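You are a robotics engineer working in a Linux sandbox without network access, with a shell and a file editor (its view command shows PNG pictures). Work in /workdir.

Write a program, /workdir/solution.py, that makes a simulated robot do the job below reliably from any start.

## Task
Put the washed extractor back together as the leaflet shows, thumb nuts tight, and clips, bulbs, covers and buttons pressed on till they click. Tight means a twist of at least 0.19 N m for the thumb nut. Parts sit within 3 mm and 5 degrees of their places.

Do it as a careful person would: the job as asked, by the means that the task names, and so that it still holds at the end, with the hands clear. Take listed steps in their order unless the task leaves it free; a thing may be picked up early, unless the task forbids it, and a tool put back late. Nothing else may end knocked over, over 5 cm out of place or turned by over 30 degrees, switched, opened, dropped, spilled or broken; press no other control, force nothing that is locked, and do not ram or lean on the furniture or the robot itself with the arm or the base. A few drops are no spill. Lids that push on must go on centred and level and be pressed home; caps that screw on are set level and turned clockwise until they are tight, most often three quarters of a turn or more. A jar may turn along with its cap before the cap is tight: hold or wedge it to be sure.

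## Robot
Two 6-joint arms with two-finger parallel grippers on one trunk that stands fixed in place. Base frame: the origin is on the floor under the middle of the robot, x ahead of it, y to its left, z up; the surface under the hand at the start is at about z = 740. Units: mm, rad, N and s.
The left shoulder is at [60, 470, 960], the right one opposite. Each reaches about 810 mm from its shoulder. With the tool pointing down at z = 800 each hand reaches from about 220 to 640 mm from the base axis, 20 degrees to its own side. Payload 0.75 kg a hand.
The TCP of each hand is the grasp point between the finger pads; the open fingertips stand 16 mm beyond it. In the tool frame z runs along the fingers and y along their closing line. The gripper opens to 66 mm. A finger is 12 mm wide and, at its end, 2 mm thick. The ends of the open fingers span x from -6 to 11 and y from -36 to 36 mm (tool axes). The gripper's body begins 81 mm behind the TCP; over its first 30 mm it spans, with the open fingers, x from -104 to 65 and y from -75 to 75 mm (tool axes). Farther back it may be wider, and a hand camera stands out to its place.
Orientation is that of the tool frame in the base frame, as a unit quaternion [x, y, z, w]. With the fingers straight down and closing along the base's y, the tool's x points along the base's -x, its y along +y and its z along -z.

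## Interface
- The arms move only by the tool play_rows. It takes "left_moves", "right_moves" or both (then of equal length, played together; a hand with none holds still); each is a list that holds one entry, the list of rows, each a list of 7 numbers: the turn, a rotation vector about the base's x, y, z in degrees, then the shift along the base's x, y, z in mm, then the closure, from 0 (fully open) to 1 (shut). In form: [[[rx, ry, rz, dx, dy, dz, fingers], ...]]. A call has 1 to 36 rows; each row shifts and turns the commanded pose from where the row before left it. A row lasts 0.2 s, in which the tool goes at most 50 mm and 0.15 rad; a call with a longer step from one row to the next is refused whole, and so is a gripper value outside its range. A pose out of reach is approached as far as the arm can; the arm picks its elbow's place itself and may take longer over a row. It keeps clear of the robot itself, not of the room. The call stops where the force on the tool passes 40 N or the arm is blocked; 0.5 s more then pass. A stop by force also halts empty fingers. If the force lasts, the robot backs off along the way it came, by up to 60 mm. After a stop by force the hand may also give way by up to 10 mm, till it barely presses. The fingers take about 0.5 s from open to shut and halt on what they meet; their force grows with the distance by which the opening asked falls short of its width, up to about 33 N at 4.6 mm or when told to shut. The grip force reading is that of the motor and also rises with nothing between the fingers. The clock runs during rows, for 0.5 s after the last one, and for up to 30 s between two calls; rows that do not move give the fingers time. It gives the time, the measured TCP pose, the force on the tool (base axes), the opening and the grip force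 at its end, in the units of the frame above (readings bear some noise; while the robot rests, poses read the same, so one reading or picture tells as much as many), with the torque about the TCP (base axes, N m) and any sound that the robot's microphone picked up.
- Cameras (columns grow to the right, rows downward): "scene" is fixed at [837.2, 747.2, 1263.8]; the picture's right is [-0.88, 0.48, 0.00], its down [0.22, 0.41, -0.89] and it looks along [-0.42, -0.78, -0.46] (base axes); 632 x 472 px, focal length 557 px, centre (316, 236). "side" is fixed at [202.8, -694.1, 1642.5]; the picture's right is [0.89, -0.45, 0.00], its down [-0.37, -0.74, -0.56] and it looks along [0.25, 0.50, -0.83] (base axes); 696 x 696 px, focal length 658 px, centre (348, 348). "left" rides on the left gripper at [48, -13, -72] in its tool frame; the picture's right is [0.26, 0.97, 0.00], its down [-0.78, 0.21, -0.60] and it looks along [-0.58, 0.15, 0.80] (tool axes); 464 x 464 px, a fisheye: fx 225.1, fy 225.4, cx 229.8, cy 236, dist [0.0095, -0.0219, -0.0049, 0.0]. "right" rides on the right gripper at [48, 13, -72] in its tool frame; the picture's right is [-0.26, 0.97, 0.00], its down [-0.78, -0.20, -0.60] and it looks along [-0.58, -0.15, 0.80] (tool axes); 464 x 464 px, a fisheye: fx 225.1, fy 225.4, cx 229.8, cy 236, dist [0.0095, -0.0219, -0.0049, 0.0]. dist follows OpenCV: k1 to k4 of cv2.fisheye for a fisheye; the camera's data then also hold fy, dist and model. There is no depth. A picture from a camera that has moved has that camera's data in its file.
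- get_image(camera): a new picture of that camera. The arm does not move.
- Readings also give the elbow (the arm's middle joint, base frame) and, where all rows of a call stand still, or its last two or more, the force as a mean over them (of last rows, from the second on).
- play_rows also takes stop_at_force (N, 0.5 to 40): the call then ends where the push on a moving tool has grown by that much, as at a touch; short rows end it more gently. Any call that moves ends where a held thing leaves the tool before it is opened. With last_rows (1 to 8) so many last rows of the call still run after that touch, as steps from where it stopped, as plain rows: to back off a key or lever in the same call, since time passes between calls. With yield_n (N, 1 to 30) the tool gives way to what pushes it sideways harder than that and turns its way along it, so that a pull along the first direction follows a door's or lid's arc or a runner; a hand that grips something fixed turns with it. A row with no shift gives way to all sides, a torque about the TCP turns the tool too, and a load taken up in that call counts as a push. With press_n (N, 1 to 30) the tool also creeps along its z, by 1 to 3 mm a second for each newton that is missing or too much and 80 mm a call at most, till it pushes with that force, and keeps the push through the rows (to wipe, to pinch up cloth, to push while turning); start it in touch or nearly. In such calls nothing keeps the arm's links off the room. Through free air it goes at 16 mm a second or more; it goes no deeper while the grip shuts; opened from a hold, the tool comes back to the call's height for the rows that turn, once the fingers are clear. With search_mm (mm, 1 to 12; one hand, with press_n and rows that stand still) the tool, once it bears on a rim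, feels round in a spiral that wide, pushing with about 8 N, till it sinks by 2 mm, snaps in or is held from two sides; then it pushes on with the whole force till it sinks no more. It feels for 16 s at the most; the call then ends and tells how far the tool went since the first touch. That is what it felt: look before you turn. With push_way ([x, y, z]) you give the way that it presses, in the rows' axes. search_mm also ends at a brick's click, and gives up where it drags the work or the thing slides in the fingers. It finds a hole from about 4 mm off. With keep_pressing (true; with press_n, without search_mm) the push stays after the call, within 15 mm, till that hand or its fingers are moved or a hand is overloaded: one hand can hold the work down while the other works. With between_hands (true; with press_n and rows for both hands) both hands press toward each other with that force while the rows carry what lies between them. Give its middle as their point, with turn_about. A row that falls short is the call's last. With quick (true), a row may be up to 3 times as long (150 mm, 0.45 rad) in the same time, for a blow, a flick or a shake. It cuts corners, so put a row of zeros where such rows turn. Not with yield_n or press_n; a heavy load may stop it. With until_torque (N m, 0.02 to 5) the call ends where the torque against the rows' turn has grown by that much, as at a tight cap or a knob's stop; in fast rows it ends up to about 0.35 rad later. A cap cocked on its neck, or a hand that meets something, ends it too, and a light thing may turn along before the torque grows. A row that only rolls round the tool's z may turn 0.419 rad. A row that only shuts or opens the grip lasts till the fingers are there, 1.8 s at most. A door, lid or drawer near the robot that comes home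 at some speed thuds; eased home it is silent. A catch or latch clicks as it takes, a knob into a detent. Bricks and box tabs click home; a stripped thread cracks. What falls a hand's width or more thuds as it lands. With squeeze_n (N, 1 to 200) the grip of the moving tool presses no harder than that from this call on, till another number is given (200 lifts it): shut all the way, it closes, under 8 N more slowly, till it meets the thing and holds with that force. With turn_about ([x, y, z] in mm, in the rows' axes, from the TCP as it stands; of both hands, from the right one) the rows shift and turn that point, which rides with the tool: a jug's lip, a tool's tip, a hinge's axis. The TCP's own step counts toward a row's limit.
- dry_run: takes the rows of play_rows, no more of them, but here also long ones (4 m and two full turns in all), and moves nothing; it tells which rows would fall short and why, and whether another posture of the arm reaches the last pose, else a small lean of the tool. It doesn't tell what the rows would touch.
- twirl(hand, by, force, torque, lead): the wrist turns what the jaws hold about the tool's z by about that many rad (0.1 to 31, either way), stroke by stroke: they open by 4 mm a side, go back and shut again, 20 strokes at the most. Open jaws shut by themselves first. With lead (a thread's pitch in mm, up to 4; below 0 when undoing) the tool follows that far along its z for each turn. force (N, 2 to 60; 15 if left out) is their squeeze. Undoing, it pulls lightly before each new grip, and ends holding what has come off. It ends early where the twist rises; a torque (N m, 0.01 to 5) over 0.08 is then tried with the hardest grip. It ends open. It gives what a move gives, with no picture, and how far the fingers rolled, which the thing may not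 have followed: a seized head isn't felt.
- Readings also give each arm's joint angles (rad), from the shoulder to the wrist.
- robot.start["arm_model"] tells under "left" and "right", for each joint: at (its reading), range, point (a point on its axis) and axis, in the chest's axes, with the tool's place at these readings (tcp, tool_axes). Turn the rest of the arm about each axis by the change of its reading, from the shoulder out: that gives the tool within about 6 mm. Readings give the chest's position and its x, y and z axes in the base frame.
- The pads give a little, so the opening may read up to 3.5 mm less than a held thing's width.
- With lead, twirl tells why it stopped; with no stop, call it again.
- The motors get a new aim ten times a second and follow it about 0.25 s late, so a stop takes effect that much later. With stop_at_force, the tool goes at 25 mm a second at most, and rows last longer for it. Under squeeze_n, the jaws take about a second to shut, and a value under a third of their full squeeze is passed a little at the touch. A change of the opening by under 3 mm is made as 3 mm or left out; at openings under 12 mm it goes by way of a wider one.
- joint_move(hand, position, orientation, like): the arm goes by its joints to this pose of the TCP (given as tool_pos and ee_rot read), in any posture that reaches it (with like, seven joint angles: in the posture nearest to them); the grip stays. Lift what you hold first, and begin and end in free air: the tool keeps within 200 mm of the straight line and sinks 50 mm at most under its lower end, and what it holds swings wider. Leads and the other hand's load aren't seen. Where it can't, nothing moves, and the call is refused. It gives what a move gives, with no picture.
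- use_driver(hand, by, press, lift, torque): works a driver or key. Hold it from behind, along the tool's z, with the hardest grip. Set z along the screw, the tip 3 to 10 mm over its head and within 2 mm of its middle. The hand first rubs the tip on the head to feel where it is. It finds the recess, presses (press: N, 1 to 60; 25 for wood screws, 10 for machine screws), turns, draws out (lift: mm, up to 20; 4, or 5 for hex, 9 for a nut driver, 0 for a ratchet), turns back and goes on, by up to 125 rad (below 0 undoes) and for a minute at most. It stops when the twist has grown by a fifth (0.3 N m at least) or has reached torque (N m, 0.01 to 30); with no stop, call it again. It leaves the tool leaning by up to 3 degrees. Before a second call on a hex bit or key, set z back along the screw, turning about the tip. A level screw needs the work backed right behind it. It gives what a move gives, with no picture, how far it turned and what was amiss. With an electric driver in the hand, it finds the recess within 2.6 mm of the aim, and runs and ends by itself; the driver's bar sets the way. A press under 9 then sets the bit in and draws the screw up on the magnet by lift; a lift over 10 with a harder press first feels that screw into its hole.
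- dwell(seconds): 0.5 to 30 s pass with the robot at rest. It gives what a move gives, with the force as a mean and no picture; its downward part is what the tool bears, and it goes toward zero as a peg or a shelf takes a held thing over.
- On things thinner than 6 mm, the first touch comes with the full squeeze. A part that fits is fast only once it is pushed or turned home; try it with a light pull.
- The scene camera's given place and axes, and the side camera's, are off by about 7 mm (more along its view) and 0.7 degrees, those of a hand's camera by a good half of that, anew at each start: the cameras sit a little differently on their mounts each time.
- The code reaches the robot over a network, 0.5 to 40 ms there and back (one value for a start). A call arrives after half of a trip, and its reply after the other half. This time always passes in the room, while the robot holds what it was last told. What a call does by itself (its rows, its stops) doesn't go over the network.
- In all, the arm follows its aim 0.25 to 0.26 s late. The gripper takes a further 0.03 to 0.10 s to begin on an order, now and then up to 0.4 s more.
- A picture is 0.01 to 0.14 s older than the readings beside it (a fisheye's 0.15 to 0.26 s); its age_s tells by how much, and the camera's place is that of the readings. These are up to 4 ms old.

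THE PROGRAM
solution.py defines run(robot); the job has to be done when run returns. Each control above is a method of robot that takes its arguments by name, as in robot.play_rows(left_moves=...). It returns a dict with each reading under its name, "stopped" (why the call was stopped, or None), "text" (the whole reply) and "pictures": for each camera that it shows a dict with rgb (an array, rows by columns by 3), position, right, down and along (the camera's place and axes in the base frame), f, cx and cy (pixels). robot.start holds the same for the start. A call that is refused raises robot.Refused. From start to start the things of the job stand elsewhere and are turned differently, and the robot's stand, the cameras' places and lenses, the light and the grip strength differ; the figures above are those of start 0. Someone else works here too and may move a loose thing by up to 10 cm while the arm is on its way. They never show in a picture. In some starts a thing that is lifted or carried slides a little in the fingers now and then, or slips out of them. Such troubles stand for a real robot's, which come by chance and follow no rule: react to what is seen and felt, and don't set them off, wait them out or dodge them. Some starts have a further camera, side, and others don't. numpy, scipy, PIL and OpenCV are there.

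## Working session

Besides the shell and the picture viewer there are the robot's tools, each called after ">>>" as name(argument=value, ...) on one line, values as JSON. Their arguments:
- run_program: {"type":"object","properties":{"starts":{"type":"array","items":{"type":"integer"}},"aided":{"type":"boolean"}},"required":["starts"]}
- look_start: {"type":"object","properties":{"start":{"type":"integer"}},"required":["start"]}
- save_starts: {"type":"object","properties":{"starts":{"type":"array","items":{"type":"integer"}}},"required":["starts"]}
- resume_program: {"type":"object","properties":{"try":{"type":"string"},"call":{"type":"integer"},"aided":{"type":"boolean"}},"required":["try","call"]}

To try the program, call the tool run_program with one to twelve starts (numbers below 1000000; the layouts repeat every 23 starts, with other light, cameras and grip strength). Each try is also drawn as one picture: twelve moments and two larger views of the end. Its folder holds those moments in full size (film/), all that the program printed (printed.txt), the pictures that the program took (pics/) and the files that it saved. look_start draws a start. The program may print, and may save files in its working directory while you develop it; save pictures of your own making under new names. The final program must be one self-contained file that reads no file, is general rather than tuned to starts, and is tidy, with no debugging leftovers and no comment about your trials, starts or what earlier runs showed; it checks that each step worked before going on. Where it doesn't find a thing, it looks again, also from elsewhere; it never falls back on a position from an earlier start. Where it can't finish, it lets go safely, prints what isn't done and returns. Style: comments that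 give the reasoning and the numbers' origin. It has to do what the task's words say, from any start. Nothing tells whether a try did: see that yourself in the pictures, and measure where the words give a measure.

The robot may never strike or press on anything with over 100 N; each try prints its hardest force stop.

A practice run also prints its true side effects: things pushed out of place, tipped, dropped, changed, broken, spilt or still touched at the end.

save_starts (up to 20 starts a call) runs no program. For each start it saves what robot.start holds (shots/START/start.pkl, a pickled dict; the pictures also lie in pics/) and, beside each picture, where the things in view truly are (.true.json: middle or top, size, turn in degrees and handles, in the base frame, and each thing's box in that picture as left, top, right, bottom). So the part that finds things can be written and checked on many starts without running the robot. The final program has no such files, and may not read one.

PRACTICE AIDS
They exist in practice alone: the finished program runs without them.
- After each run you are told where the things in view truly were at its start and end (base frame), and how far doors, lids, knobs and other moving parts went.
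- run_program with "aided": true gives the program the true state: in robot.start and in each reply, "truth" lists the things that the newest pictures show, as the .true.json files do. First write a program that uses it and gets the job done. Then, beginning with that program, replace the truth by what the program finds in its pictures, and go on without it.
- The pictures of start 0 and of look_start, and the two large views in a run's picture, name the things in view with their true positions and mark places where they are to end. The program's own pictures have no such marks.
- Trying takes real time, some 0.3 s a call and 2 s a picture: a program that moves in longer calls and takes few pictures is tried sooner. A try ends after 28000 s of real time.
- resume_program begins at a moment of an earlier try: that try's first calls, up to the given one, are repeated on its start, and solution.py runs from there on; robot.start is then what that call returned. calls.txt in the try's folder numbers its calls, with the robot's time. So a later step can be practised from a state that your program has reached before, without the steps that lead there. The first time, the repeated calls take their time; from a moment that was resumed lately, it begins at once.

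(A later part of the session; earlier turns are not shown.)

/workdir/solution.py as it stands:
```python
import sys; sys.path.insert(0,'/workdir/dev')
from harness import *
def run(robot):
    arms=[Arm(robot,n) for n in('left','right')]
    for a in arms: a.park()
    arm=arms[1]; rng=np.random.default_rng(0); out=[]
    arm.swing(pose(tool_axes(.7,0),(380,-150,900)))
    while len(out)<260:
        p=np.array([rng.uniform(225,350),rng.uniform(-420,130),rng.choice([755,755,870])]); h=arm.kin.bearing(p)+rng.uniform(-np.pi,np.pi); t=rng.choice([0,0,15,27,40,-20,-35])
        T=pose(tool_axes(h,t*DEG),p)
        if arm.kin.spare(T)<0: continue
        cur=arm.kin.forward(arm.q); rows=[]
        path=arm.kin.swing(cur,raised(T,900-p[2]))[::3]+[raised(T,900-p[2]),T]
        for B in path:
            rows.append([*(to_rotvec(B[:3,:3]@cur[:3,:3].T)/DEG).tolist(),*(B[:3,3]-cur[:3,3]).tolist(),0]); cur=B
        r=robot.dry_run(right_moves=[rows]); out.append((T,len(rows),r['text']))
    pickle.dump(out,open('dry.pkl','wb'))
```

```bash
cd /workdir && cat src/80_job.py dev/harness.py dev/exp_009.py dev/plan.py dev/why.py tools/brief.sh tools/build.sh
```

```text
# ----------------------------------------------------------------------------------------------
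# The job
# ----------------------------------------------------------------------------------------------

CRUISE = TABLE + BODY_HEIGHT + 62  # over the lamp covers, with room for the arm's sag
NO_LOAD = np.zeros((0, 3))


class Setback(Exception):
    """Something didn't work out; the scene is up to date and the step can be planned anew."""


class Job:
    def __init__(self, robot):
        self.robot, self.scene = robot, None
        self.arms = [Arm(robot, name) for name in ("left", "right")]

    def look_round(self):
        body = locate_body(self.arms, self.robot)
        pictures, body = survey(self.arms, body)
        leaflet = find_leaflet(pictures, body)
        things = [(BODY, body), (LEAFLET, leaflet)]
        self.scene = Scene(body, leaflet, Ground(pictures, things))
        self.scene.loose = pool([s for picture in pictures for s in look_at_all(picture, COUNTS, things)], COUNTS)

    # ---- moving about

    def route(self, arm, start, goal, points, obstacles):
        """Up, across over everything and down again; nearer to the shoulder if the leaflet is in the way."""
        def lifted(T, back=0):
            T = shifted(T, -back * toward(arm.kin.bearing(T[:3, 3])))
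            return arm.within_reach(raised(T, max(0, CRUISE - apply(T, points)[:, 2].min())), 2)

        def upright(T):
            return lifted(pose(tool_axes(heading_of(T), 0), arm.kin.shoulder + arm.kin.wrist(T) - arm.kin.hand * UP))

        best = None
        for straighten in (False, True):
            for back in (0, 50, 110, 180):
                ends = [lifted(start, back), lifted(goal, back)]
                stops = [lifted(start), ends[0], *map(upright, ends[:2 * straighten]), ends[1], lifted(goal)]
                across = [lifted(T) for A, B in zip(stops, stops[1:]) if norm(gap(A, B)) > 0.01 for T in arm.kin.swing(A, B)]
                flaws = sum((arm.kin.solve(T)[4] < 10 * DEG) + (room(obstacles, apply(T, points), np.full(len(points), 12.0), 0) < 0) for T in across)
                if best is None or flaws < best[0]:
                    best = flaws, arm.kin.straight(start, stops[0], 35) + across + arm.kin.straight(stops[-1], goal, 35)
                if not flaws:
                    return best[1]
        return best[1]

    def travel(self, arm, goal, load=NO_LOAD, skip=None):
        for other in self.arms:
            if other is not arm and norm(gap(other.pose, other.parking)[:3]) > 40:
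                self.travel(other, other.parking)
        points = np.vstack([hand_cloud(max(arm.width, 30))[0], load])
        arm.follow(self.route(arm, arm.pose, arm.within_reach(goal, 0), points, self.scene.obstacles(skip)))

    # ---- picking

    def find(self, arm, part):
        """Look for a loose part where it was last seen, and round about."""
        picture, things = arm.look(), self.scene.things(part)
        seen = fit_resting(picture, part.kind, part.pose, things, (10, 6, 4, 3, 2))
        if seen.merit < 0.6:
            others = [p for p in self.scene.loose if p is not part and p.kind is part.kind]
            near = [s for s in detect(picture, [part.kind], part.middle, 160, things) if not any(overlap(s, p) for p in others)]
            seen = max([seen, *near], key=lambda s: s.merit)
        note(arm, picture, "find", (part.kind, seen.pose), merit=seen.merit, moved=gap(part.pose, aligned(part.kind, seen.pose, part.pose)))
        if seen.merit < 0.35:
            raise Setback(f"the {part.kind.name} isn't where it was")
        return aligned(part.kind, seen.pose, part.pose)

    def pick(self, part, move):
        """Gives the part's pose in the tool frame."""
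        arm, hold = move.arm, inverse(move.pick) @ part.pose
        tool = move.pick
        arm.closure = 1 - min(1, (move.width + 16) / FULL_OPENING)
        for height in (75, 28):
            if height == 75:
                self.travel(arm, raised(tool, height))
            else:
                arm.line(raised(tool, height))
                arm.settle(raised(tool, height), PAD, 3.0, 1)
            before, part.pose = part.pose, self.find(arm, part)
            if norm(gap(before, part.pose) * [1, 1, 1, 60, 60, 60]) > 12:
                raise Setback(f"the {part.kind.name} has moved")
            tool = part.pose @ inverse(hold)
        arm.steer(tool, PAD)
        arm.settle(tool, PAD, 1.0, 3)
        hold[[0, 2], 3] = (inverse(arm.pose) @ part.pose)[[0, 2], 3]
        arm.grip(0, 4, squeeze_n=15 if part.kind is BULB else 200)
        note(arm, None, "grip", off=gap(tool, arm.pose), width=arm.width, force=arm.reply[arm.name + "_grip_force"])
        arm.line(raised(arm.pose, 26))
        return hold

    # ---- placing

    def sight(self, arm, part, hold):
        """The held part's pose in the tool frame and the body's pose, from one picture."""
        picture, kind, scene = arm.look(), part.kind, self.scene
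        guess = picture.tool @ hold
        fit = Fit(picture, guess, kind.edges(picture, (), kind not in (COVER, GUARD, GREASE)), (6, 4, 3, 2, 2), guess,
                  [2, 0.7, 2, 0.7 * DEG, 1.5 * DEG, 1 * DEG], picture.tool[:3, :3])
        things = [(kind.solids, fit.pose)] + [(k.solids, T) for k, T in scene.parts(part)]
        body = fit_body(picture, scene.body, [3] * 3 + [0.4 * DEG] * 3, (7, 4, 3, 2, 2), things)
        seen = inverse(picture.tool) @ fit.pose
        note(arm, picture, "sight", (kind, fit.pose), body.pose, held=fit.support, slid=np.r_[(seen - hold)[:3, 3], to_rotvec(seen[:3, :3] @ hold[:3, :3].T)],
             body=body.support, n=body.count, off=gap(scene.body, body.pose))
        return seen, body.pose

    def release(self, arm, width):
        arm.grip(min(FULL_OPENING, width + 14))
        arm.line(raised(arm.pose, 28))


class Fitting:
    """A held part on its way into its seat."""

    def __init__(self, job, part, move, hold, seat):
        self.job, self.part, self.move, self.hold, self.seat = job, part, move, hold, seat
        self.arm, self.kind, self.body = move.arm, part.kind, job.scene.body

    def tool_at(self, z):
        goal = self.body @ raised(self.seat.pose, z - self.seat.pose[2, 3])
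        return aligned(self.kind, goal, self.move.place @ self.hold) @ inverse(self.hold)

    def place(self):
        """The foot's offset from the seat's axis and its height over the top face, by the readings."""
        return (inverse(self.body) @ self.arm.pose @ self.hold)[:3, 3] - self.seat.pose[:3, 3] * [1, 1, 0]

    def look(self):
        self.hold, self.body = self.job.sight(self.arm, self.part, self.hold)

    def offer(self):
        """Bring the part just over the mouth of its seat."""
        arm, mouth = self.arm, self.seat.mouth
        self.job.travel(arm, self.tool_at(mouth + 30), apply(self.hold, self.kind.rims[::3, :3]), self.part)
        self.look()
        for height in (13, 4):
            arm.steer(self.tool_at(mouth + height), self.hold[:3, 3])
            if height == 13:
                arm.settle(self.tool_at(mouth + height), self.hold[:3, 3], 2.0, 2)
                self.look()
        arm.settle(self.tool_at(mouth + 3), self.hold[:3, 3], 0.8, 4)

    def lower(self, depth):
        """Go down step by step, steering; gives the height at which the part stops."""
        z = self.place()[2]
        while z > depth + 1.5:
            before = z
            self.arm.steer(self.tool_at(max(z - 8, depth - 2)), self.hold[:3, 3])
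            z = self.place()[2]
            note(self.arm, None, "lower", at=self.place())
            if z > before - 1.5:
                break
        return z


"""dev only: notes, overlays, checkpoints"""
import os; os.environ['OPENBLAS_NUM_THREADS']='1'
import sys,pickle,glob,time,traceback,itertools; sys.path.insert(0,'/workdir/dev')
import main
from main import *
from rec import Rec
cv2.setNumThreads(1); np.set_printoptions(precision=1,suppress=True,linewidth=220)
S=dict(robot=None,f=None,n=0,base=0)
def fmt(v):
    if isinstance(v,np.ndarray):
        if v.shape==(6,): v=v/[1,1,1,DEG,DEG,DEG]
        return '['+' '.join(f'{x:.1f}' for x in v.ravel())+']'
    return f'{v:.2f}' if isinstance(v,(float,np.floating)) else str(v)
def log(*a):
    if not S['f']: S['f']=open('notes.txt','w')
    r=S['robot']; print(f"{r.n+S['base']} t{r.t:.0f}",*a,file=S['f'],flush=True)
def note(arm,picture,tag,part=None,body_pose=None,**kw):
    log(arm.name[0] if arm else '-',tag,part[0].name if part else '',' '.join(f'{k}={fmt(v)}' for k,v in kw.items()))
    if picture is not None:
        im=cv2.resize(picture.raw[...,::-1],None,fx=2,fy=2,interpolation=cv2.INTER_CUBIC)
        def dots(P,col):
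            if len(P):
                for u in picture.pixels(P[:,:3]): cv2.circle(im,tuple(((u+.5)*2-.5).round().astype(int)),1,col,-1)
        if part:
            for E,t in part[0].edges(picture)(part[1]): dots(apply(part[1],E[:,:3]),(0,0,255))
        if body_pose is not None:
            P=apply(body_pose,TOP_EDGES[:,:3]); dots(P[picture.sees(P)],(0,200,0))
        os.makedirs('o',exist_ok=True); cv2.imwrite(f"o/{S['robot'].n+S['base']:04d}_{tag}.jpg",im)
main.note=note
class Rec2(Rec):
    def __getattr__(s,name):
        call=Rec.__getattr__(s,name)
        def c(**kw):
            r=call(**kw)
            if name!='get_image':
                ex=[l for l in r['text'].split('\n') if l.strip() and not l.startswith(('time_s','left_','right_','chest','left joints','right joints','stops so far'))]
                if ex: log('   >',' | '.join(ex).replace('; the commanded pose is now the measured one','').replace(' tool went since the first touch','')[:300])
            return r
        return c
def wrap_robot(robot):
    S['robot']=Rec2(robot); return S['robot']
KINDS={k.name:k for k in COUNTS}
class P(pickle.Pickler):
    def persistent_id(s,o):
        if isinstance(o,Kind): return ('kind',o.name)
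        if isinstance(o,Rec): return ('robot',)
        if isinstance(o,Seat): return ('seat',[x for st in STEPS for x in st].index(o))
class U(pickle.Unpickler):
    def persistent_load(s,i): return KINDS[i[1]] if i[0]=='kind' else S['robot'] if i[0]=='robot' else [x for st in STEPS for x in st][i[1]]
def save(job,tag):
    n=S['robot'].n+S['base']; os.makedirs('ck',exist_ok=True)
    with open(f'ck/{n}.pkl','wb') as f: P(f).dump(job)
    log('== checkpoint',tag)
def restore(run,n):
    S['base']=n; return U(open(f'/workdir/runs/{run}/ck/{n}.pkl','rb')).load()
def choose(job,seats):
    sc=job.scene; kind=seats[0].kind; parts=[p for p in sc.loose if p.kind is kind]
    if not parts: return None,seats[0],None
    Pl={(p,s):Planner(sc,job.arms,p,sc.body@s.pose) for p in parts for s in seats}; M={k:v.direct() for k,v in Pl.items()}
    c=lambda k:M[k].cost if M[k] else 250+.1*norm(k[0].pose[:3,3]-Pl[k].goal[:3,3])
    pairs=min((list(zip(ps,seats)) for ps in itertools.permutations(parts,min(len(seats),len(parts)))),key=lambda ps:sum(map(c,ps)))
    p,s=min(pairs,key=c); return p,s,M[p,s]
import sys; sys.path.insert(0,'/workdir/dev')
from harness import *
def where(f,tag):
    arm=f.arm; P=arm.pose@f.hold; G=aligned(f.kind,f.body@f.seat.pose,P); g=gap(G,P); g[2]+=f.seat.pose[2,3]
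    note(arm,None,tag,at=g,w=arm.width,Fz=arm.force[2])
def seen(job,arm,seat,part,z0=None):
    pic=arm.look(); sc=job.scene; k=seat.kind; T=raised(seat.pose,z0-seat.pose[2,3]) if z0 else seat.pose
    b=fit_body(pic,sc.body,[3]*3+[.4*DEG]*3,(7,4,3,2,2),[(k.solids,sc.body@T)]+[(q.solids,P) for q,P in sc.parts(part)]).pose
    f=Fit(pic,b@T,k.edges(pic,[(BODY,b)] if seat.pose[2,3]>=0 else [],k not in(COVER,GUARD,GREASE)),(10,6,4,3,2),b@T,[.5,.5,5,.01,.01,.02]); at=(inverse(b)@f.pose)[:3,3]-seat.pose[:3,3]*[1,1,0]
    note(arm,pic,'after',(k,f.pose),b,at=at,sup=f.support); return at[2],b
def run(robot):
    robot=wrap_robot(robot); job=Job(robot); job.look_round(); sc=job.scene
    log(len(sc.loose),[(p.kind.name,p.pose[:2,3].round().tolist(),round(float(p.merit),2)) for p in sc.loose if p.merit<.6]); save(job,'survey')
    for step in STEPS:
        seats=list(step); tries=0
        while seats:
            p,s,m=choose(job,seats); relay=False
            if p and not m: m=Planner(sc,job.arms,p,sc.body@s.pose).relayed(); relay=True
            if not m or tries>4: log('skip',s.kind.name); seats.remove(s); continue
            arm=m.arm; log('MOVE',s.kind.name,arm.name,round(np.arcsin(-m.pick[2,0])/DEG),round(np.arcsin(-m.place[2,0])/DEG),round(m.cost),'RELAY'*relay)
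            try: hold=job.pick(p,m)
            except Setback as e: log('setback',e); tries+=1; continue
            if relay:
                tries+=1; T=aligned(p.kind,m.goal,m.place@hold)@inverse(hold)
                job.travel(arm,raised(T,25),apply(hold,p.kind.rims[::3,:3]),p); arm.steer(raised(T,8),PAD); arm.steer(raised(T,-1),PAD); arm.settle(raised(T,-1),PAD,1.5,1)
                note(arm,None,'rest',off=gap(T,arm.pose)); p.pose=m.goal; job.release(arm,m.width); continue
            f=Fitting(job,p,m,hold,s); f.offer(); where(f,'offered'); save(f,'offered'); arm.sounds=''
            snap=s.kind in(CLIP,BULB,COVER,*BUTTONS.values()); zs=s.pose[2,3]
            z=f.lower(s.mouth-6 if s.kind is NUT else zs)
            if z>max(s.mouth-3.5,zs+2.5) or (not snap and s.kind is not NUT and z>zs+2.5):
                arm.press(8,3); where(f,'searched')
            if snap and 'snap' not in arm.sounds: arm.press(25); where(f,'pressed')
            if s.kind is NUT:
                arm.press(6); where(f,'pressed'); T=arm.pose; save(f,'nut on')
                if T[2,2]<-.99:
                    for k in range(9):
                        r=robot.twirl(hand=arm.name,by=6.28,force=20,lead=1.0); arm.read(r); arm.closure=1-arm.width/66; where(f,'twirled'); seen(job,arm,s,p,s.mouth-6)
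            arm.play(arm.still(1),press_n=1,push_way=[0,0,-1])
            job.release(arm,m.width); z,b=seen(job,arm,s,p,s.mouth-6 if s.kind is NUT else None)
            if snap and 'snap' not in arm.sounds:
                R=arm.pose[:3,:3] if s.kind is not BULB else tool_axes(heading_of(arm.pose),0)
                tip=np.array([4+5*np.clip(-3*R[2,0],-1,1),0,16]); top=apply(b@s.pose,(0,0,s.kind.height+z-zs)); T=pose(R,top-R@tip)
                arm.closure=1.0; job.travel(arm,raised(T,25)); arm.steer(raised(T,8),tip); arm.settle(raised(T,4),tip,1); arm.steer(raised(T,-3),tip); arm.press(28); note(arm,None,'pushed',off=gap(T,arm.pose),Fz=arm.force[2])
                arm.line(raised(arm.pose,35)); arm.grip(50); seen(job,arm,s,p)
            sc.loose.remove(p); sc.fitted.append(Sighting(s.kind,s.pose,1)); seats.remove(s); save(job,s.kind.name)
    for a in job.arms: job.travel(a,a.parking)
import os; os.environ['OPENBLAS_NUM_THREADS']='1'
import sys; sys.path.insert(0,'/workdir/dev')
from calib import *
K={k.name:k for k in COUNTS}
def scene_of(n):
    run=f'007_start{n}' if str(n).isdigit() else n; L=open(f'/workdir/runs/{run}/log.pkl','rb'); st=pickle.load(L)[2]
    if not str(n).isdigit():
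        import harness,glob
        job=harness.restore(run,min(int(os.path.basename(f)[:-4]) for f in glob.glob(f'/workdir/runs/{run}/ck/*.pkl'))); return job.arms,job.scene
    arms=[Arm(Fake(st),h) for h in('left','right')]
    body,leaf,g,parts=pickle.load(open(f'/workdir/runs/{run}/scene.pkl','rb'))
    sc=Scene(body,leaf,g); sc.loose=[Sighting(K[n],T,1) for n,T in parts]
    return arms,sc
def d(m):
    f=lambda T:str(round(tilt_of(T)))
    return f"{m.arm.name[0]}{f(m.pick.tool)}"+(f"/{f(m.place.tool)}" if f(m.pick.tool)!=f(m.place.tool) else '')+(f'^{m.place.lift}' if m.place.lift else '')+(f'~{m.pick.askew/DEG:.0f}' if m.pick.askew else '')+('!' if m.pick.cost>110 else '')+('!!' if m.place.cost>150 else '')
if __name__=='__main__':
  for n in sys.argv[1:]:
    arms,sc=scene_of(n); t=time.time(); out=[]
    for step in STEPS:
        seats=list(step); k=0
        while seats:
            kind=seats[0].kind; c=choose(sc,arms,seats); k+=1
            if not c or k>8:
                P=[p for p in sc.loose if p.kind is kind]
                out.append(kind.name[:5]+f' FAIL{[p.pose[:2,3].round().tolist() for p in P]}')
                for p,s in zip(P,seats): sc.loose.remove(p); sc.fitted.append(Sighting(kind,s.pose,1))
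                break
            p,m=c; s=m.seat
            if not s: out.append(kind.name[:4]+' '+d(m)+f'>{m.goal[:3,3].round().astype(int).tolist()}'.replace(' ','')); p.pose=m.goal; continue
            out.append(kind.name[:4]+' '+d(m)); sc.loose.remove(p); sc.fitted.append(Sighting(kind,s.pose,1)); seats.remove(s)
    print(n,sc.body[:2,3].round(),f'{time.time()-t:.0f}s',' | '.join(out),flush=True)
from plan import *
def names(sc,skip=None): return ['body','fittings','leaflet','base']+['tray']*len(sc.ground.trays)+[k.name for k,T in sc.parts(skip)]+['self']
def why(arms,sc,kind,T,obs,nm,picking=True):
    for arm in arms:
        res=[]
        for g in grips(kind,T,picking,(0,)):
            c=strain(arm,g.tool)
            if c is None: continue
            width = g.width / np.cos(g.askew) + 14 * abs(np.tan(g.askew))
            pts,w=hand_cloud(round(width+8)); P=apply(g.tool,pts)
            r=[(room([o],P,.4*w),n) for o,n in zip(obs,nm)]+[(room([],P,.4*w),'table')]; r.sort(key=lambda x:x[0])
            res.append((round(float(r[0][0]),1),r[0][1],g.key,round(tilt_of(g.tool)),round(np.degrees(wrap(heading_of(g.tool)-arm.kin.bearing(T[:3,3])))),round(arm.kin.spare(g.tool))))
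        res.sort(key=lambda x:-x[0]); print('  ',arm.name,round(np.hypot(*(T[:2,3]-arm.kin.shoulder[:2]))),len(res),res[:4])
if __name__=='__main__':
    for a in sys.argv[1:]:
        n,x,y=a.split(','); arms,sc=scene_of(n)
        if x=='seat':
            s=[s for st in STEPS for s in st][int(y)]; T=sc.body@s.pose; print(n,s.kind.name); why(arms,sc,s.kind,T,sc.obstacles(None,[(s.kind,T)]),names(sc),False); continue
        p=min(sc.loose,key=lambda p:norm(p.pose[:2,3]-[float(x),float(y)]))
        print(n,p.kind.name,p.pose[:3,3].round(),'axis',round(np.degrees(np.arctan2(p.pose[1,2],p.pose[0,2]))),'leaflet',sc.leaflet[:2,3].round(),round(yaw_of(sc.leaflet)/DEG))
        why(arms,sc,p.kind,p.pose,sc.obstacles(),names(sc))
#!/bin/bash
# brief.sh RUN [more grep -v patterns]
r=$1; shift
grep -v -e checkpoint -e ' find ' -e ' sight ' "$@" /workdir/runs/$r/notes.txt | sed 's/stopped in row . ([a-z]* hand): it sank.*/sank/; s/ force=.*//; s/-0\.0/0/g; s/  */ /g' | cut -d' ' -f1,3- | awk '{ if ($3=="lower") {printf "%s", (l? "":$1" lower") substr($0,index($0,"at=")+3); l=1} else {if(l) print ""; l=0; print substr($0,1,230)} }'
#!/bin/bash
cd /workdir; cat src/*.py > dev/main.py; python3 -c "import sys; sys.path.insert(0,'dev'); import main"
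```

View /workdir/start0/pics/000_side.png

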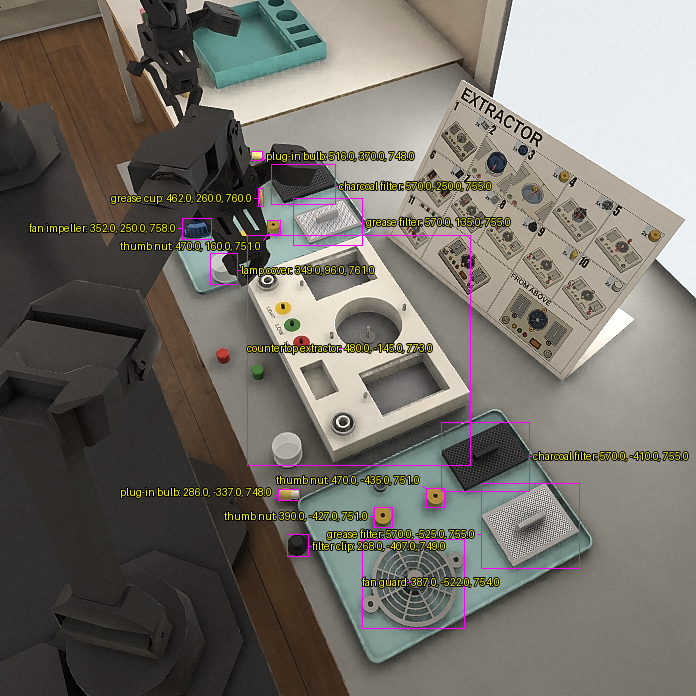

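```bash
cd /workdir && cat dev/rec.py && ls runs && cat runs/012*/notes.txt | head -50 && tail -5 runs/012_start*/printed.txt | head -40
```

```text
import pickle,time,numpy as np
class Rec:
    """logging proxy: replies (without pixels) go to log.pkl, one pickle per call"""
    def __init__(s,robot,echo=False):
        s.r=robot; s.start=robot.start; s.Refused=robot.Refused; s.f=open('log.pkl','wb'); s.n=0; s.echo=echo; s.truth=robot.start.get('truth'); s.t=0; s.tag=''
        pickle.dump(('start',{},robot.start,''),s.f)
    def __getattr__(s,name):
        def call(**kw):
            r=getattr(s.r,name)(**kw); s.n+=1; s.t=r.get('time_s',s.t)
            if r.get('truth'): s.truth=r['truth']
            pickle.dump((name,kw,{k:v for k,v in r.items() if k!="text" or name!="get_image"},s.tag),s.f); s.f.flush()
            if name!='get_image':
                ex=[l for l in r['text'].split('\n') if not l.startswith(('time_s','left_','right_','chest','left joints','right joints'))]
                if ex and s.echo: print(f'   [{s.n} {name} t={s.t}]',' | '.join(ex))
            return r
        return call
def load(d):
    f=open(f'/workdir/runs/{d}/log.pkl','rb'); o=[]
    while True:
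        try: o.append(pickle.load(f))
        except EOFError: return o
class Replay:
    """gives the logged replies in order, whatever is asked"""
    def __init__(s,run):
        s.L=load(run); s.start=s.L[0][2]; s.i=0; s.Refused=RuntimeError; s.tag=''
    def __getattr__(s,name):
        def call(**kw):
            s.i+=1
            while s.L[s.i][0]!=name: s.i+=1
            return s.L[s.i][2]
        return call
    def things(s):
        out={}
        for n,kw,r,t in s.L[:s.i+1]:
            for t in r.get('truth') or []: out[(t['name'],tuple(t['centre']))]=t
        return list(out.values())
003_start0
004_start10
004_start3
004_start4
005_start10
005_start3
006_start26
007_start0
007_start1
007_start10
007_start11
007_start2
007_start3
007_start4
007_start5
007_start6
007_start7
007_start8
007_start9
008_start1
008_start4
009_start0
009_start3
010_start0
011_start0
012_start3
013_start0
447 t908 pull first [ 0.8  1.   0.1 -0.  -0.  -0. ] 14.7 [([382.0, -228.0, 808.0], -42.0, 1, [793.0, 822.0])]
449 t909 pull [ 0.9  0.9 -0.1] [-0.7 -0.2 -1.6] [([382.0, -229.0, 808.0], -42.0, 1, [793.0, 823.0])]
451 t910 pull [ 0.9  0.9 -0.4] [ 1.4  1.6 -2.3] [([382.0, -229.0, 808.0], -42.0, 1, [794.0, 823.0])]
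453 t911 pull [ 0.8  1.1 -0.7] [ 3.1  3.4 -2.1] [([382.0, -229.0, 809.0], -42.0, 1, [794.0, 823.0])]
455 t912 pull [ 0.7  1.  -1.5] [ 5.8  4.5 -3.3] [([382.0, -229.0, 809.0], -42.0, 1, [795.0, 824.0])]
458 t916 press 10 [-0.1  1.   0.3] [-0.8  0.7 12.1] 14.7 [([382.0, -228.0, 808.0], -42.0, 0, [793.0, 822.0])]
460 t919 press 15 [-0.3  1.2  0.4] [-1.3 -1.9 17.8] 14.7 [([382.0, -228.0, 808.0], -42.0, 0, [793.0, 822.0])]
462 t922 press 20 [-0.4  1.2  0.5] [-4.7 -2.7 22.3] 14.7 [([383.0, -228.0, 808.0], -42.0, 0, [793.0, 822.0])]
463 t925    > heard: snap
464 t925 press 25 [-1.5  1.5  3. ] [-6.8 -5.7 28.6] 14.7 [([382.0, -228.0, 807.0], -42.0, 3, [792.0, 821.0])]
466 t928 press 30 [-1.6  1.5  3. ] [-8.3 -6.  30.6] 14.7 [([382.0, -228.0, 807.0], -42.0, 3, [792.0, 821.0])]
469 t931 pull [-0.3  1.5  2.8] [ 2.5  2.8 -1.2] [([382.0, -228.0, 807.0], -42.0, 1, [792.0, 821.0])]
471 t932 pull [-0.1  1.6  2.8] [ 3.8  2.9 -2.9] [([382.0, -228.0, 807.0], -42.0, 0, [792.0, 821.0])]
473 t933 pull [1.5 2.4 2.6] [ 2.7  2.1 -5.3] [([380.0, -228.0, 807.0], -42.0, 0, [792.0, 821.0])]
475 t934 pull [2.9 3.9 2.8] [ 1.   4.1 -8.1] [([378.0, -228.0, 807.0], -41.0, 0, [792.0, 821.0])]
477 t935 pull [3.1 4.1 2.8] [ 2.1  4.7 -7.9] [([378.0, -228.0, 807.0], -41.0, 0, [792.0, 821.0])]
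479 t936 pull [4.  4.5 3.1] [ 2.8  5.  -9. ] [([377.0, -228.0, 807.0], -41.0, 0, [792.0, 821.0])]
493 t955 press [ 0.3 -0.6 -0.1  0.   0.  -0. ] 14.7 [([380.0, 67.0, 808.0], 37.0, 1, [793.0, 823.0])]
495 t958 press 10 [-0.8 -0.7 -0.1] [-2.1  2.4 11.1] 14.7 [([381.0, 66.0, 808.0], 37.0, 1, [793.0, 822.0])]
497 t961 press 15 [-0.9 -0.9  0.1] [-3.3  4.6 16.3] 14.4 [([381.0, 66.0, 808.0], 37.0, 1, [793.0, 822.0])]
499 t964 press 20 [-1.1 -1.   0.6] [-5.   6.1 21. ] 14.4 [([381.0, 66.0, 807.0], 37.0, 2, [793.0, 822.0])]
500 t967    > heard: snap
501 t967 press 25 [-2.8 -0.8  3.4] [-7.5  9.4 28.2] 14.4 [([381.0, 66.0, 807.0], 37.0, 4, [791.0, 822.0])]
503 t970 press 30 [-2.8 -0.7  3.4] [-6.2  7.9 32.3] 14.4 [([381.0, 66.0, 807.0], 37.0, 4, [791.0, 822.0])]
506 t973 pull [-1.4 -1.2  3.1] [-0.7  0.6  0.3] [([380.0, 66.0, 807.0], 37.0, 2, [792.0, 821.0])]
508 t974 pull [-1.2 -1.3  3.1] [-2.   1.2 -2.4] [([380.0, 67.0, 807.0], 37.0, 1, [792.0, 821.0])]
510 t975 pull [-1.  -1.2  3.1] [-0.4  0.  -2.7] [([380.0, 67.0, 807.0], 37.0, 1, [792.0, 821.0])]
512 t976 pull [-1.  -1.2  3.2] [ 0.3 -0.9 -5. ] [([380.0, 67.0, 807.0], 37.0, 0, [792.0, 821.0])]
514 t978 pull [-0.9 -1.2  3.2] [-0.8  0.8 -5.8] [([380.0, 67.0, 807.0], 37.0, 0, [792.0, 821.0])]
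516 t979 pull [-0.9 -1.2  3.2] [-0.1 -0.9 -7. ] [([380.0, 67.0, 807.0], 38.0, 0, [792.0, 821.0])]
517 t980    > heard: pop
```

```bash
cd /workdir && ls runs/011_start0 runs/012_start3 && cat runs/011_start0/notes.txt | cut -c1-200 | head -70; cat runs/011_start0/solution.py 2>/dev/null | head -70
```

```text
runs/011_start0:
calls.txt
film
film.png
log.pkl
notes.txt
pics
printed.txt
solution.py

runs/012_start3:
calls.txt
film
film.png
log.pkl
notes.txt
pics
printed.txt
solution.py
1 t0 start [ -0.   -1.9 -17.7] [(781.0, -68.0)] [35.8 56.9 49.2 -1.4 78.4 62.6]
6 t414 squeeze 8 [  0.   -1.4 -21.6] [ -0.7  -0.4 -18.5] 0.13
8 t415 0 [ -0.6  -0.3 -18.5] turn 3.9 tq [0.01, 0.03, 0.15] F [ 2.4  1.2 -0.2] w 23.8 8.2 [(781.0, -72.0)]
10 t416 1 [ -0.8  -0.1 -17.3] turn 7.6 tq [0.0, -0.1, 0.2] F [-6.  -6.6  0.6] w 24.1 9.2 [(781.0, -74.0)]
12 t416 2 [ -0.5  -0.1 -16. ] turn 11.5 tq [-0.02, -0.08, 0.18] F [-5.  -5.5 -3.8] w 24.1 9.9 [(781.0, -76.0)]
14 t418 3 [ -0.8   0.1 -13.6] turn 16.0 tq [-0.07, 0.05, 0.12] F [-1.  -0.7 -1.4] w 24.5 6.5 [(781.0, -76.0)]
16 t418 4 [ -1.4   0.1 -13.6] turn 19.8 tq [-0.02, 0.02, 0.18] F [-4.4 -4.2 -2.9] w 24.7 6.6 [(781.0, -76.0)]
18 t419 5 [ -1.2   0.4 -12.4] turn 24.1 tq [0.07, -0.07, 0.1] F [-8.1 -7.2 -3.8] w 24.7 6.6 [(781.0, -76.0)]
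20 t420 6 [ -1.5   0.5 -10.3] turn 27.6 tq [-0.01, -0.12, 0.13] F [-9.9 -8.9 -3. ] w 24.7 6.1 [(781.0, -76.0)]
22 t420 7 [-1.7  0.7 -9.9] turn 32.2 tq [0.0, 0.06, 0.07] F [-6.7 -6.9 -1.5] w 24.3 5.5 [(781.0, -76.0)]
24 t422 8 [-1.7  0.9 -8.9] turn 36.2 tq [-0.01, -0.1, 0.17] F [-7.9 -7.6 -2.4] w 23.9 6.0 [(781.0, -76.0)]
26 t422 9 [-1.9  1.2 -8.5] turn 39.7 tq [-0.07, -0.13, 0.17] F [-9.1 -7.8 -1.4] w 24.1 5.7 [(781.0, -77.0)]
28 t423 10 [-2.3  1.7 -8.3] turn 43.9 tq [-0.14, 0.02, 0.15] F [ 0.4 -1.7  0.9] w 24.1 6.6 [(781.0, -77.0)]
33 t430 squeeze 15 [  0.6   0.5 -17.8] [ -0.4  -0.1 -15.7] -0.03
35 t431 0 [ -0.6  -0.1 -15.5] turn 4.1 tq [0.11, -0.08, 0.13] F [-5.  -4.3 -1.1] w 23.8 16.5 [(781.0, -77.0)]
37 t432 1 [ -0.4   0.  -14.9] turn 7.7 tq [0.14, -0.05, 0.21] F [-10.6  -7.5  -1.9] w 23.8 15.3 [(781.0, -78.0)]
39 t433 2 [ -0.4   0.  -14.8] turn 11.6 tq [0.1, -0.12, 0.22] F [-10.1  -7.7  -1.7] w 23.6 15.8 [(781.0, -81.0)]
41 t434 3 [ -0.4   0.1 -14.7] turn 15.6 tq [0.07, -0.05, 0.22] F [-11.   -9.   -1.8] w 23.8 15.6 [(781.0, -84.0)]
43 t434 4 [ -0.2   0.  -14.5] turn 19.6 tq [-0.02, 0.21, 0.24] F [ 0.6 -0.5  0. ] w 23.8 15.6 [(781.0, -87.0)]
45 t435 5 [ -0.3   0.  -14.4] turn 23.5 tq [-0.07, 0.02, 0.35] F [-5.3 -5.2  0.1] w 23.8 16.4 [(781.0, -90.0)]
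47 t436 6 [ -0.3  -0.  -13.1] turn 27.7 tq [0.01, -0.12, 0.18] F [-11.2 -10.4  -7. ] w 23.9 16.3 [(781.0, -90.0)]
49 t436 7 [ -0.6   0.3 -12.4] turn 32.1 tq [0.08, -0.01, 0.16] F [-10.5  -8.5  -6.6] w 24.1 17.4 [(781.0, -90.0)]
54 t443 squeeze 200 [ -0.5   0.3 -18.4] [ -0.3  -0.1 -18.6] -0.01
56 t444 0 [ -0.2  -0.1 -18.3] turn 3.3 tq [0.14, -0.14, 0.39] F [-7.3 -6.7  0.4] w 23.8 33.4 [(781.0, -92.0)]
58 t444 1 [ -0.1  -0.  -18.1] turn 7.3 tq [0.1, -0.06, 0.33] F [-6.9 -5.4 -0.4] w 23.8 32.7 [(781.0, -92.0)]
60 t445 2 [  0.3  -0.1 -18.1] turn 11.6 tq [0.15, -0.07, 0.2] F [-9.3 -6.8 -0.9] w 23.8 33.4 [(781.0, -92.0)]
62 t446 3 [  0.5  -0.3 -17.8] turn 15.6 tq [0.06, -0.23, 0.19] F [-7.8 -6.  -0.1] w 23.6 33.1 [(781.0, -92.0)]
64 t446 4 [  0.7  -0.4 -17.5] turn 19.8 tq [0.03, -0.25, 0.21] F [-7.7 -8.  -0.6] w 23.4 33.0 [(781.0, -92.0)]
66 t447 5 [  1.4  -0.6 -17.2] turn 23.5 tq [-0.04, -0.29, 0.35] F [-9.1 -7.9 -0.5] w 23.2 33.5 [(781.0, -93.0)]
68 t448 6 [  1.7  -0.8 -17.1] turn 27.3 tq [-0.03, -0.26, 0.47] F [-8.6 -8.5 -0.5] w 23.2 33.4 [(781.0, -95.0)]
70 t448 7 [  2.2  -1.1 -17.4] turn 31.0 tq [-0.1, -0.22, 0.5] F [ 0.7 -1.7 -0.1] w 23.2 32.5 [(781.0, -97.0)]
72 t449 8 [  2.7  -1.4 -17.3] turn 35.2 tq [-0.05, -0.27, 0.42] F [-1.3 -3.  -0.8] w 23.2 33.4 [(781.0, -99.0)]
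74 t450 9 [  3.3  -2.  -17.3] turn 39.3 tq [-0.07, -0.21, 0.47] F [-3.  -4.3  0. ] w 23.6 33.2 [(781.0, -99.0)]
79 t457 squeeze 200 [  0.7  -0.7 -18.6] [  0.7  -0.1 -18.1] 0.14
81 t458 0 [  0.5  -0.1 -18. ] turn 2.8 tq [0.02, 0.0, 0.41] F [-4.5 -3.5  0.1] w 23.4 33.0 [(781.0, -99.0)]
83 t458 1 [  0.6  -0.2 -17.7] turn 7.0 tq [0.02, -0.16, 0.43] F [-9.1 -7.6 -0.9] w 23.6 33.4 [(781.0, -99.0)]
85 t459 2 [  0.7  -0.2 -17.5] turn 10.8 tq [0.02, -0.12, 0.38] F [-5.9 -5.9 -0.3] w 23.8 33.1 [(781.0, -100.0)]
87 t460 3 [  0.7  -0.2 -17.3] turn 15.1 tq [0.0, -0.15, 0.34] F [-6.6 -6.4  0.5] w 23.8 32.9 [(781.0, -100.0)]
89 t460 4 [  0.7  -0.4 -16.9] turn 19.4 tq [-0.07, -0.01, 0.29] F [-3.2 -3.  -0.3] w 23.8 33.2 [(781.0, -100.0)]
91 t461 5 [  0.6  -0.4 -16.8] turn 23.2 tq [-0.04, -0.06, 0.18] F [-2.9 -3.7 -0.6] w 23.6 32.9 [(781.0, -100.0)]
93 t462 6 [  0.7  -0.6 -16.5] turn 27.6 tq [-0.09, 0.05, 0.19] F [ 0.7 -0.5 -0.1] w 23.4 33.2 [(781.0, -100.0)]
95 t463 7 [  0.1  -0.3 -16.6] turn 31.2 tq [-0.02, -0.25, 0.33] F [-8.5 -7.  -1.5] w 23.2 33.3 [(781.0, -100.0)]
101 t470    > stopped in row 3 (right hand): the torque grew by the amount asked
102 t470 until 0.1 [  0.9  -0.3 -19.3] turn 1.4 tq [-0.04, -0.17, -0.23] F [-5.9 -4.5  0.6] w 23.2 32.8 [(781.0, -100.0)]
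108 t477    > stopped in row 3 (right hand): the torque grew by the amount asked
109 t477 until 0.15 [ -0.3  -0.1 -17. ] turn 2.3 tq [0.0, -0.13, -0.21] F [-6.2 -4.3  0.3] w 23.4 33.1 [(781.0, -100.0)]
114 t483    > stopped in row 3 (right hand): the torque grew by the amount asked
115 t483 until 0.2 [ -0.1  -0.3 -18.3] turn 3.7 tq [0.02, -0.15, -0.16] F [-5.7 -3.9 -0.2] w 23.4 32.7 [(781.0, -100.0)]
122 t493 until 0.3 [  2.3  -1.6 -18.9] turn 35.4 tq [0.0, -0.15, 0.51] F [-10.5  -9.    0.3] w 23.2 32.8 [(781.0, -101.0)]
125 t496 [(781.0, -101.0)]
import sys; sys.path.insert(0,'/workdir/dev')
from harness import *
def nut_truth(robot,arm,axis):
    robot.get_image(camera=arm.name)
    c=[t for t in robot.truth if 'nut' in t['name'] and norm(np.array(t['centre'][:2])-axis[:2])<15]
    return [(t['centre'][2],t.get('yaw')) for t in c]
def run(robot):
    robot=wrap_robot(robot); f=restore('009_start0',121); S['base']=0; arm=f.arm; arm.read(robot.start); job=f.job
    axis=apply(f.body,f.seat.pose[:3,3]); point=f.hold[:3,3]
    log('start',f.place(),nut_truth(robot,arm,axis),arm.q/DEG)
    T0=f.tool_at(-13); h0=heading_of(T0); b=arm.kin.bearing(axis)
    def at(h,z): return raised(turned(T0,rot_z(h-h0),axis),z+13)
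    def arc(a,c,z): return [at(h,z) for h in np.linspace(a,c,int(abs(a-c)/.14)+2)[1:]]
    hi,lo=b+60*DEG,b-60*DEG; h=b+wrap(heading_of(arm.pose)-b); z=-18.5
    for sq,n in ((8,11),(15,8),(200,10),(200,8)):
        arm.grip(36,2); arm.follow(arc(h,hi,z)); arm.settle(at(hi,z),point,0.8,2); p0=f.place()
        arm.grip(0,5,squeeze_n=sq); log('squeeze',sq,p0,f.place(),arm.reply['right_wrist_torque'][2])
        for k in range(n):
            arm.play([[0,0,-4,0,0,0,1]],turn_about=(axis-np.array(arm.reply['right_tool_pos'])).tolist())
            h=b+wrap(heading_of(arm.pose)-b)
            log(k,f.place(),'turn',round((hi-h)/DEG,1),'tq',arm.reply['right_wrist_torque'],'F',arm.force,'w',arm.width,arm.reply['right_grip_force'],nut_truth(robot,arm,axis))
    for ut in (.1,.15,.2,.3):
        arm.grip(36,2); arm.follow(arc(h,hi,z)); arm.settle(at(hi,z),point,0.8,2); p0=f.place()
        arm.grip(0,5,squeeze_n=200); arm.play([[0,0,-3,0,0,0,1]]*12,until_torque=ut,turn_about=(axis-np.array(arm.reply['right_tool_pos'])).tolist()); h=b+wrap(heading_of(arm.pose)-b)
        log('until',ut,f.place(),'turn',round((hi-h)/DEG,1),'tq',arm.reply['right_wrist_torque'],'F',arm.force,'w',arm.width,arm.reply['right_grip_force'],nut_truth(robot,arm,axis))
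    arm.grip(40); arm.line(raised(arm.pose,50)); log(nut_truth(robot,arm,axis))
```

```bash
cd /workdir && tools/brief.sh 009_start3 | cut -c1-200 | head -130
```

```text
64 19 []
64 MOVE impeller left 0 0 84 RELAY
68 setback the impeller has moved
68 MOVE impeller left 0 0 85 RELAY
74 l grip off=[0.6 0.2 1.6 0.1 0.2 0.1] width=20.50
79 l rest off=[-3.9 -0.1 -1.5 0.9 -1.0 0.1]
81 MOVE impeller right 8 8 51 
90 r grip off=[-0.4 -0.1 0.5 -0.6 0.0 -0.3] width=20.50
100 r offered at=[1.3 -1.3 1.2 -0.5 -0.4 0] w=20.50 Fz=-1.40
101 lower[-0.5 -1.1 -3.8][-0.1 0.3 -11.9][0 0.5 -19.1][-0.4 0.4 -27.0][-0.5 0.5 -34.6]
109 r after impeller at=[0.3 -0.3 -36.5] sup=0.79
109 MOVE thumb nut right 8 8 40 
117 r grip off=[-0.1 0.6 0.1 -0.3 -0.2 -0.1] width=23.40
125 r offered at=[-0.3 -0.4 -3.7 0.8 -0.2 0.0] w=23.40 Fz=-3.50
126 lower[-0.1 1.1 -10.0][-0.5 1.4 -10.6]
128 r pressed at=[1.8 0.1 -14.1 1.0 -0.7 0.0] w=23.40 Fz=8.10
129 > stopped: the force on the tool changed by as much as was asked | fingers rolled: 2.653 | strokes: 4
129 r twirled at=[0.3 4.6 -16.4 -4.5 10.5 0.0] w=65.90 Fz=-2.40
130 r after thumb nut at=[0.6 0 -12.0] sup=0.79
131 > stopped: the force on the tool changed by as much as was asked | fingers rolled: 0.017 | strokes: 1
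131 r twirled at=[1.7 2.0 -23.4 -5.3 10.6 0.0] w=65.60 Fz=-1.10
132 r after thumb nut at=[0.3 -0.3 -12.0] sup=0.79
133 > stopped: the force on the tool changed by as much as was asked | fingers rolled: 0.017 | strokes: 1
133 r twirled at=[5.4 -0.5 -23.9 -6.0 10.1 0] w=63.40 Fz=2.20
134 r after thumb nut at=[0.2 -0.3 -11.8] sup=0.85
135 > stopped: the force on the tool changed by as much as was asked | fingers rolled: 0.0 | strokes: 0
135 r twirled at=[7.4 -0.1 -24.7 -6.3 9.4 0] w=61.40 Fz=2.00
136 r after thumb nut at=[0.1 -0.3 -11.9] sup=0.81
137 > stopped: the force on the tool changed by as much as was asked | fingers rolled: 0.0 | strokes: 0
137 r twirled at=[9.2 -0.3 -27.3 -7.3 9.4 0.0] w=57.60 Fz=1.20
138 r after thumb nut at=[-0.1 -0.2 -11.6] sup=0.77
139 > fingers rolled: 0.035 | strokes: 2 | stopped: the grip shut on nothing
139 r twirled at=[18.9 1.5 -36.0 -8.4 7.6 0.0] w=13.10 Fz=3.80
140 r after thumb nut at=[-0.3 -0.2 -11.7] sup=0.69
141 > fingers rolled: 0.017 | strokes: 1 | stopped: the grip shut on nothing
141 r twirled at=[24.0 2.9 -33.9 -8.8 6.5 0.0] w=0.00 Fz=1.10
142 r after thumb nut at=[-0.3 -0.4 -12.0] sup=0.69
143 > fingers rolled: 0.0 | strokes: 0 | stopped: the jaws are shut, and hold nothing
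143 r twirled at=[24.0 2.9 -33.9 -8.8 6.5 0.0] w=0.00 Fz=2.00
144 r after thumb nut at=[-0.2 -0.3 -11.7] sup=0.69
145 > fingers rolled: 0.0 | strokes: 0 | stopped: the jaws are shut, and hold nothing
145 r twirled at=[24.0 2.9 -34.0 -8.8 6.5 0.0] w=0.00 Fz=1.80
146 r after thumb nut at=[-0.2 -0.3 -11.7] sup=0.66
150 r after thumb nut at=[0 -0.5 -11.9] sup=0.93
150 MOVE guard right 0 0 50 
151 > right hand out of reach, approached as far as the arm can: row 3 (row 3: joint 6 at its end (1 is at the shoulder); short by 26.0 mm and 0.017 rad)
152 setback the guard isn't where it was
152 MOVE guard right 0 0 50 
160 r grip off=[-0.3 -0.1 0.1 0.0 -0.3 0] width=22.70
171 r offered at=[-0.2 0.2 16.7 0.5 0 0.0] w=22.70 Fz=-2.30
172 lower[-1.0 -0.3 12.0][-0.2 -0.6 3.9][-0.5 -0.2 3.5]
175 > the right: [0.6, 0.9, -0.3]
175 r searched at=[-1.1 0.7 3.3 1.2 0.2 0.2] w=22.70 Fz=12.10
179 r after guard at=[0.0 -0.5 3.3] sup=0.87
179 MOVE thumb nut right -20 -20 79 
188 r grip off=[-1.0 0.7 -0.6 -0.3 -0.1 0.0] width=24.00
200 r offered at=[0.9 0.6 14.8 -0.1 0.2 0.0] w=24.00 Fz=1.50
201 lower[0.2 -0.4 13.6]
202 > the right: [0.7, 0.9, -4.5] | sank
202 r searched at=[-0.9 -0.6 9.6 -1.0 2.3 0.0] w=23.40 Fz=-2.30
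203 r pressed at=[-1.6 -1.0 9.3 -1.0 2.5 0] w=23.40 Fz=8.10
207 r after thumb nut at=[0.5 -1.3 10.4] sup=0.94
207 MOVE thumb nut left -20 -20 90 
216 l grip off=[-0.7 -0.2 -1.0 0.7 -0.3 0.1] width=24.00
225 l offered at=[-0.4 -0.1 17.1 0.1 -0.4 0] w=24.00 Fz=0.70
226 lower[-0.5 0.4 11.4][0.6 -0.8 8.2]
228 l pressed at=[0.5 0.9 8.1 0.1 -0.4 0.0] w=24.00 Fz=8.00
232 l after thumb nut at=[0.4 -0.3 8.6] sup=0.90
232 MOVE charcoal filter right 0 0 35 
241 r grip off=[0.0 0.3 -0.2 -0.6 0.1 -0.1] width=7.00
247 r offered at=[-0.3 0.0 4.1 -1.4 0.3 0.1] w=7.00 Fz=1.50
248 lower[0.0 0.3 -0.6][-0.3 -0.4 -11.6][-0.3 -0.4 -20.6][-0.2 -0.8 -27.8][-0.1 0.1 -31.7]
256 r after charcoal filter at=[-0.1 -2.5 -29.5] sup=1.00
256 MOVE charcoal filter left 15 15 76 
265 l grip off=[-1.8 -0.6 0.6 0.2 -0.8 -0.2] width=7.00
277 l offered at=[-0.9 -0.5 2.8 0.1 0.2 0] w=7.00 Fz=-1.00
278 lower[1.0 1.7 -0.8][-0.6 0.5 -9.8][-1.4 -0.6 -18.7][0.2 0.5 -26.3][-0.3 0.3 -31.5]
286 l after charcoal filter at=[0.0 -0.5 -30.1] sup=0.89
286 MOVE grease filter right 0 0 28 
293 r grip off=[0.3 0.2 -0.4 0.3 0.2 0.1] width=7.00
301 r offered at=[0.3 -0.3 1.7 -0.3 0.3 -0.4] w=7.00 Fz=-0.10
302 lower[1.0 0.0 -7.7]
306 r after grease filter at=[-0.5 -1.7 -0.1] sup=1.00
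306 MOVE grease filter left 15 15 71 
314 l grip off=[0.3 0.5 0.7 0.3 -0.3 0] width=7.00
322 l offered at=[-0.1 0.4 2.1 0.6 0.3 -0.1] w=7.00 Fz=-0.40
323 lower[2.2 0.7 0.0][0.8 -0.3 -6.3]
328 l after grease filter at=[0.7 -2.1 -0.7] sup=1.00
328 MOVE clip right 0 0 24 
336 r grip off=[0.2 0.2 0.6 -0.5 -0.6 0.2] width=14.70
343 r offered at=[-0.7 -0.2 13.4 -0.1 -0.4 0.0] w=14.70 Fz=3.00
344 lower[-0.6 -0.3 5.7][-0.4 1.1 0.5]
346 > heard: snap
346 r pressed at=[2.2 1.5 -4.5 0.5 -1.2 0.0] w=14.70 Fz=26.40
350 r after clip at=[0.0 -0.3 -1.4] sup=0.95
350 MOVE clip left 0 0 32 
359 l grip off=[-0.4 -0.1 0.2 0.1 -0.5 0.1] width=15.00
367 l offered at=[-0.2 0.4 13.5 -0.2 -0.5 0.0] w=15.00 Fz=2.80
368 lower[0.2 0.0 5.5][-0.5 0.8 -0.6]
370 > heard: snap
370 l pressed at=[1.9 -0.5 -4.8 -1.1 -1.3 0] w=15.00 Fz=27.60
374 l after clip at=[0.2 -0.2 -1.7] sup=0.86
374 MOVE bulb left 25 -65 123 
381 l grip off=[0.1 -0.3 0.2 0.1 -0.7 -0.2] width=15.00
388 l offered at=[0.7 0.1 12.0 0.6 -0.1 0.0] w=15.00 Fz=2.60
389 lower[-0.9 -2.6 3.8][1.1 -3.0 2.2][1.1 -2.8 2.1]
392 l pressed at=[2.8 -0.6 -5.6 0.9 -0.8 0] w=15.40 Fz=26.90
396 l after bulb at=[-0.2 -0.6 -0.5] sup=0.50
401 l pushed off=[0.3 -5.8 -1.1 2.2 -0.1 0.4] Fz=30.50
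404 l after bulb at=[-0.2 -1.2 -3.5] sup=0.70
404 MOVE bulb right -25 65 125 
411 r grip off=[-0.3 2.2 2.1 -0.5 -0.1 -0.1] width=15.00
421 r offered at=[0.2 0.5 11.7 0 -0.5 0.0] w=15.00 Fz=-0.60
422 lower[-0.7 0.7 5.9][-0.9 0.5 2.6][-1.3 1.1 2.3]
425 r pressed at=[0.6 -2.1 -3.5 -0.6 -1.9 0.0] w=15.00 Fz=26.60
429 r after bulb at=[1.1 -1.1 2.5] sup=0.51
434 r pushed off=[0.0 -4.8 -2.7 1.0 0.1 0] Fz=29.60
437 r after bulb at=[0.8 -1.3 -1.0] sup=0.68
437 MOVE lamp cover right 0 0 22 
443 r grip off=[0.5 -0.3 -0.8 -0.1 -0.2 0.0] width=41.60
449 r offered at=[-0.3 0.2 10.4 0.4 -0.8 0] w=41.00 Fz=2.80
450 lower[0.1 -0.5 2.8][0.2 -0.6 0.6]
452 > heard: snap
452 r pressed at=[-0.2 0.6 -2.1 0.5 -1.1 0] w=40.60 Fz=25.00
456 r after lamp cover at=[-0.3 -1.4 -1.0] sup=0.89
456 MOVE lamp cover left 0 0 22 
466 l grip off=[-0.6 0.1 -0.8 -0.2 -0.1 -0.2] width=41.60
476 l offered at=[-2.1 -0.4 8.9 -0.5 -1.2 0.0] w=41.60 Fz=0.00
477 lower[1.7 0.8 4.5][1.4 0.2 -0.4]
479 > heard: snap
```

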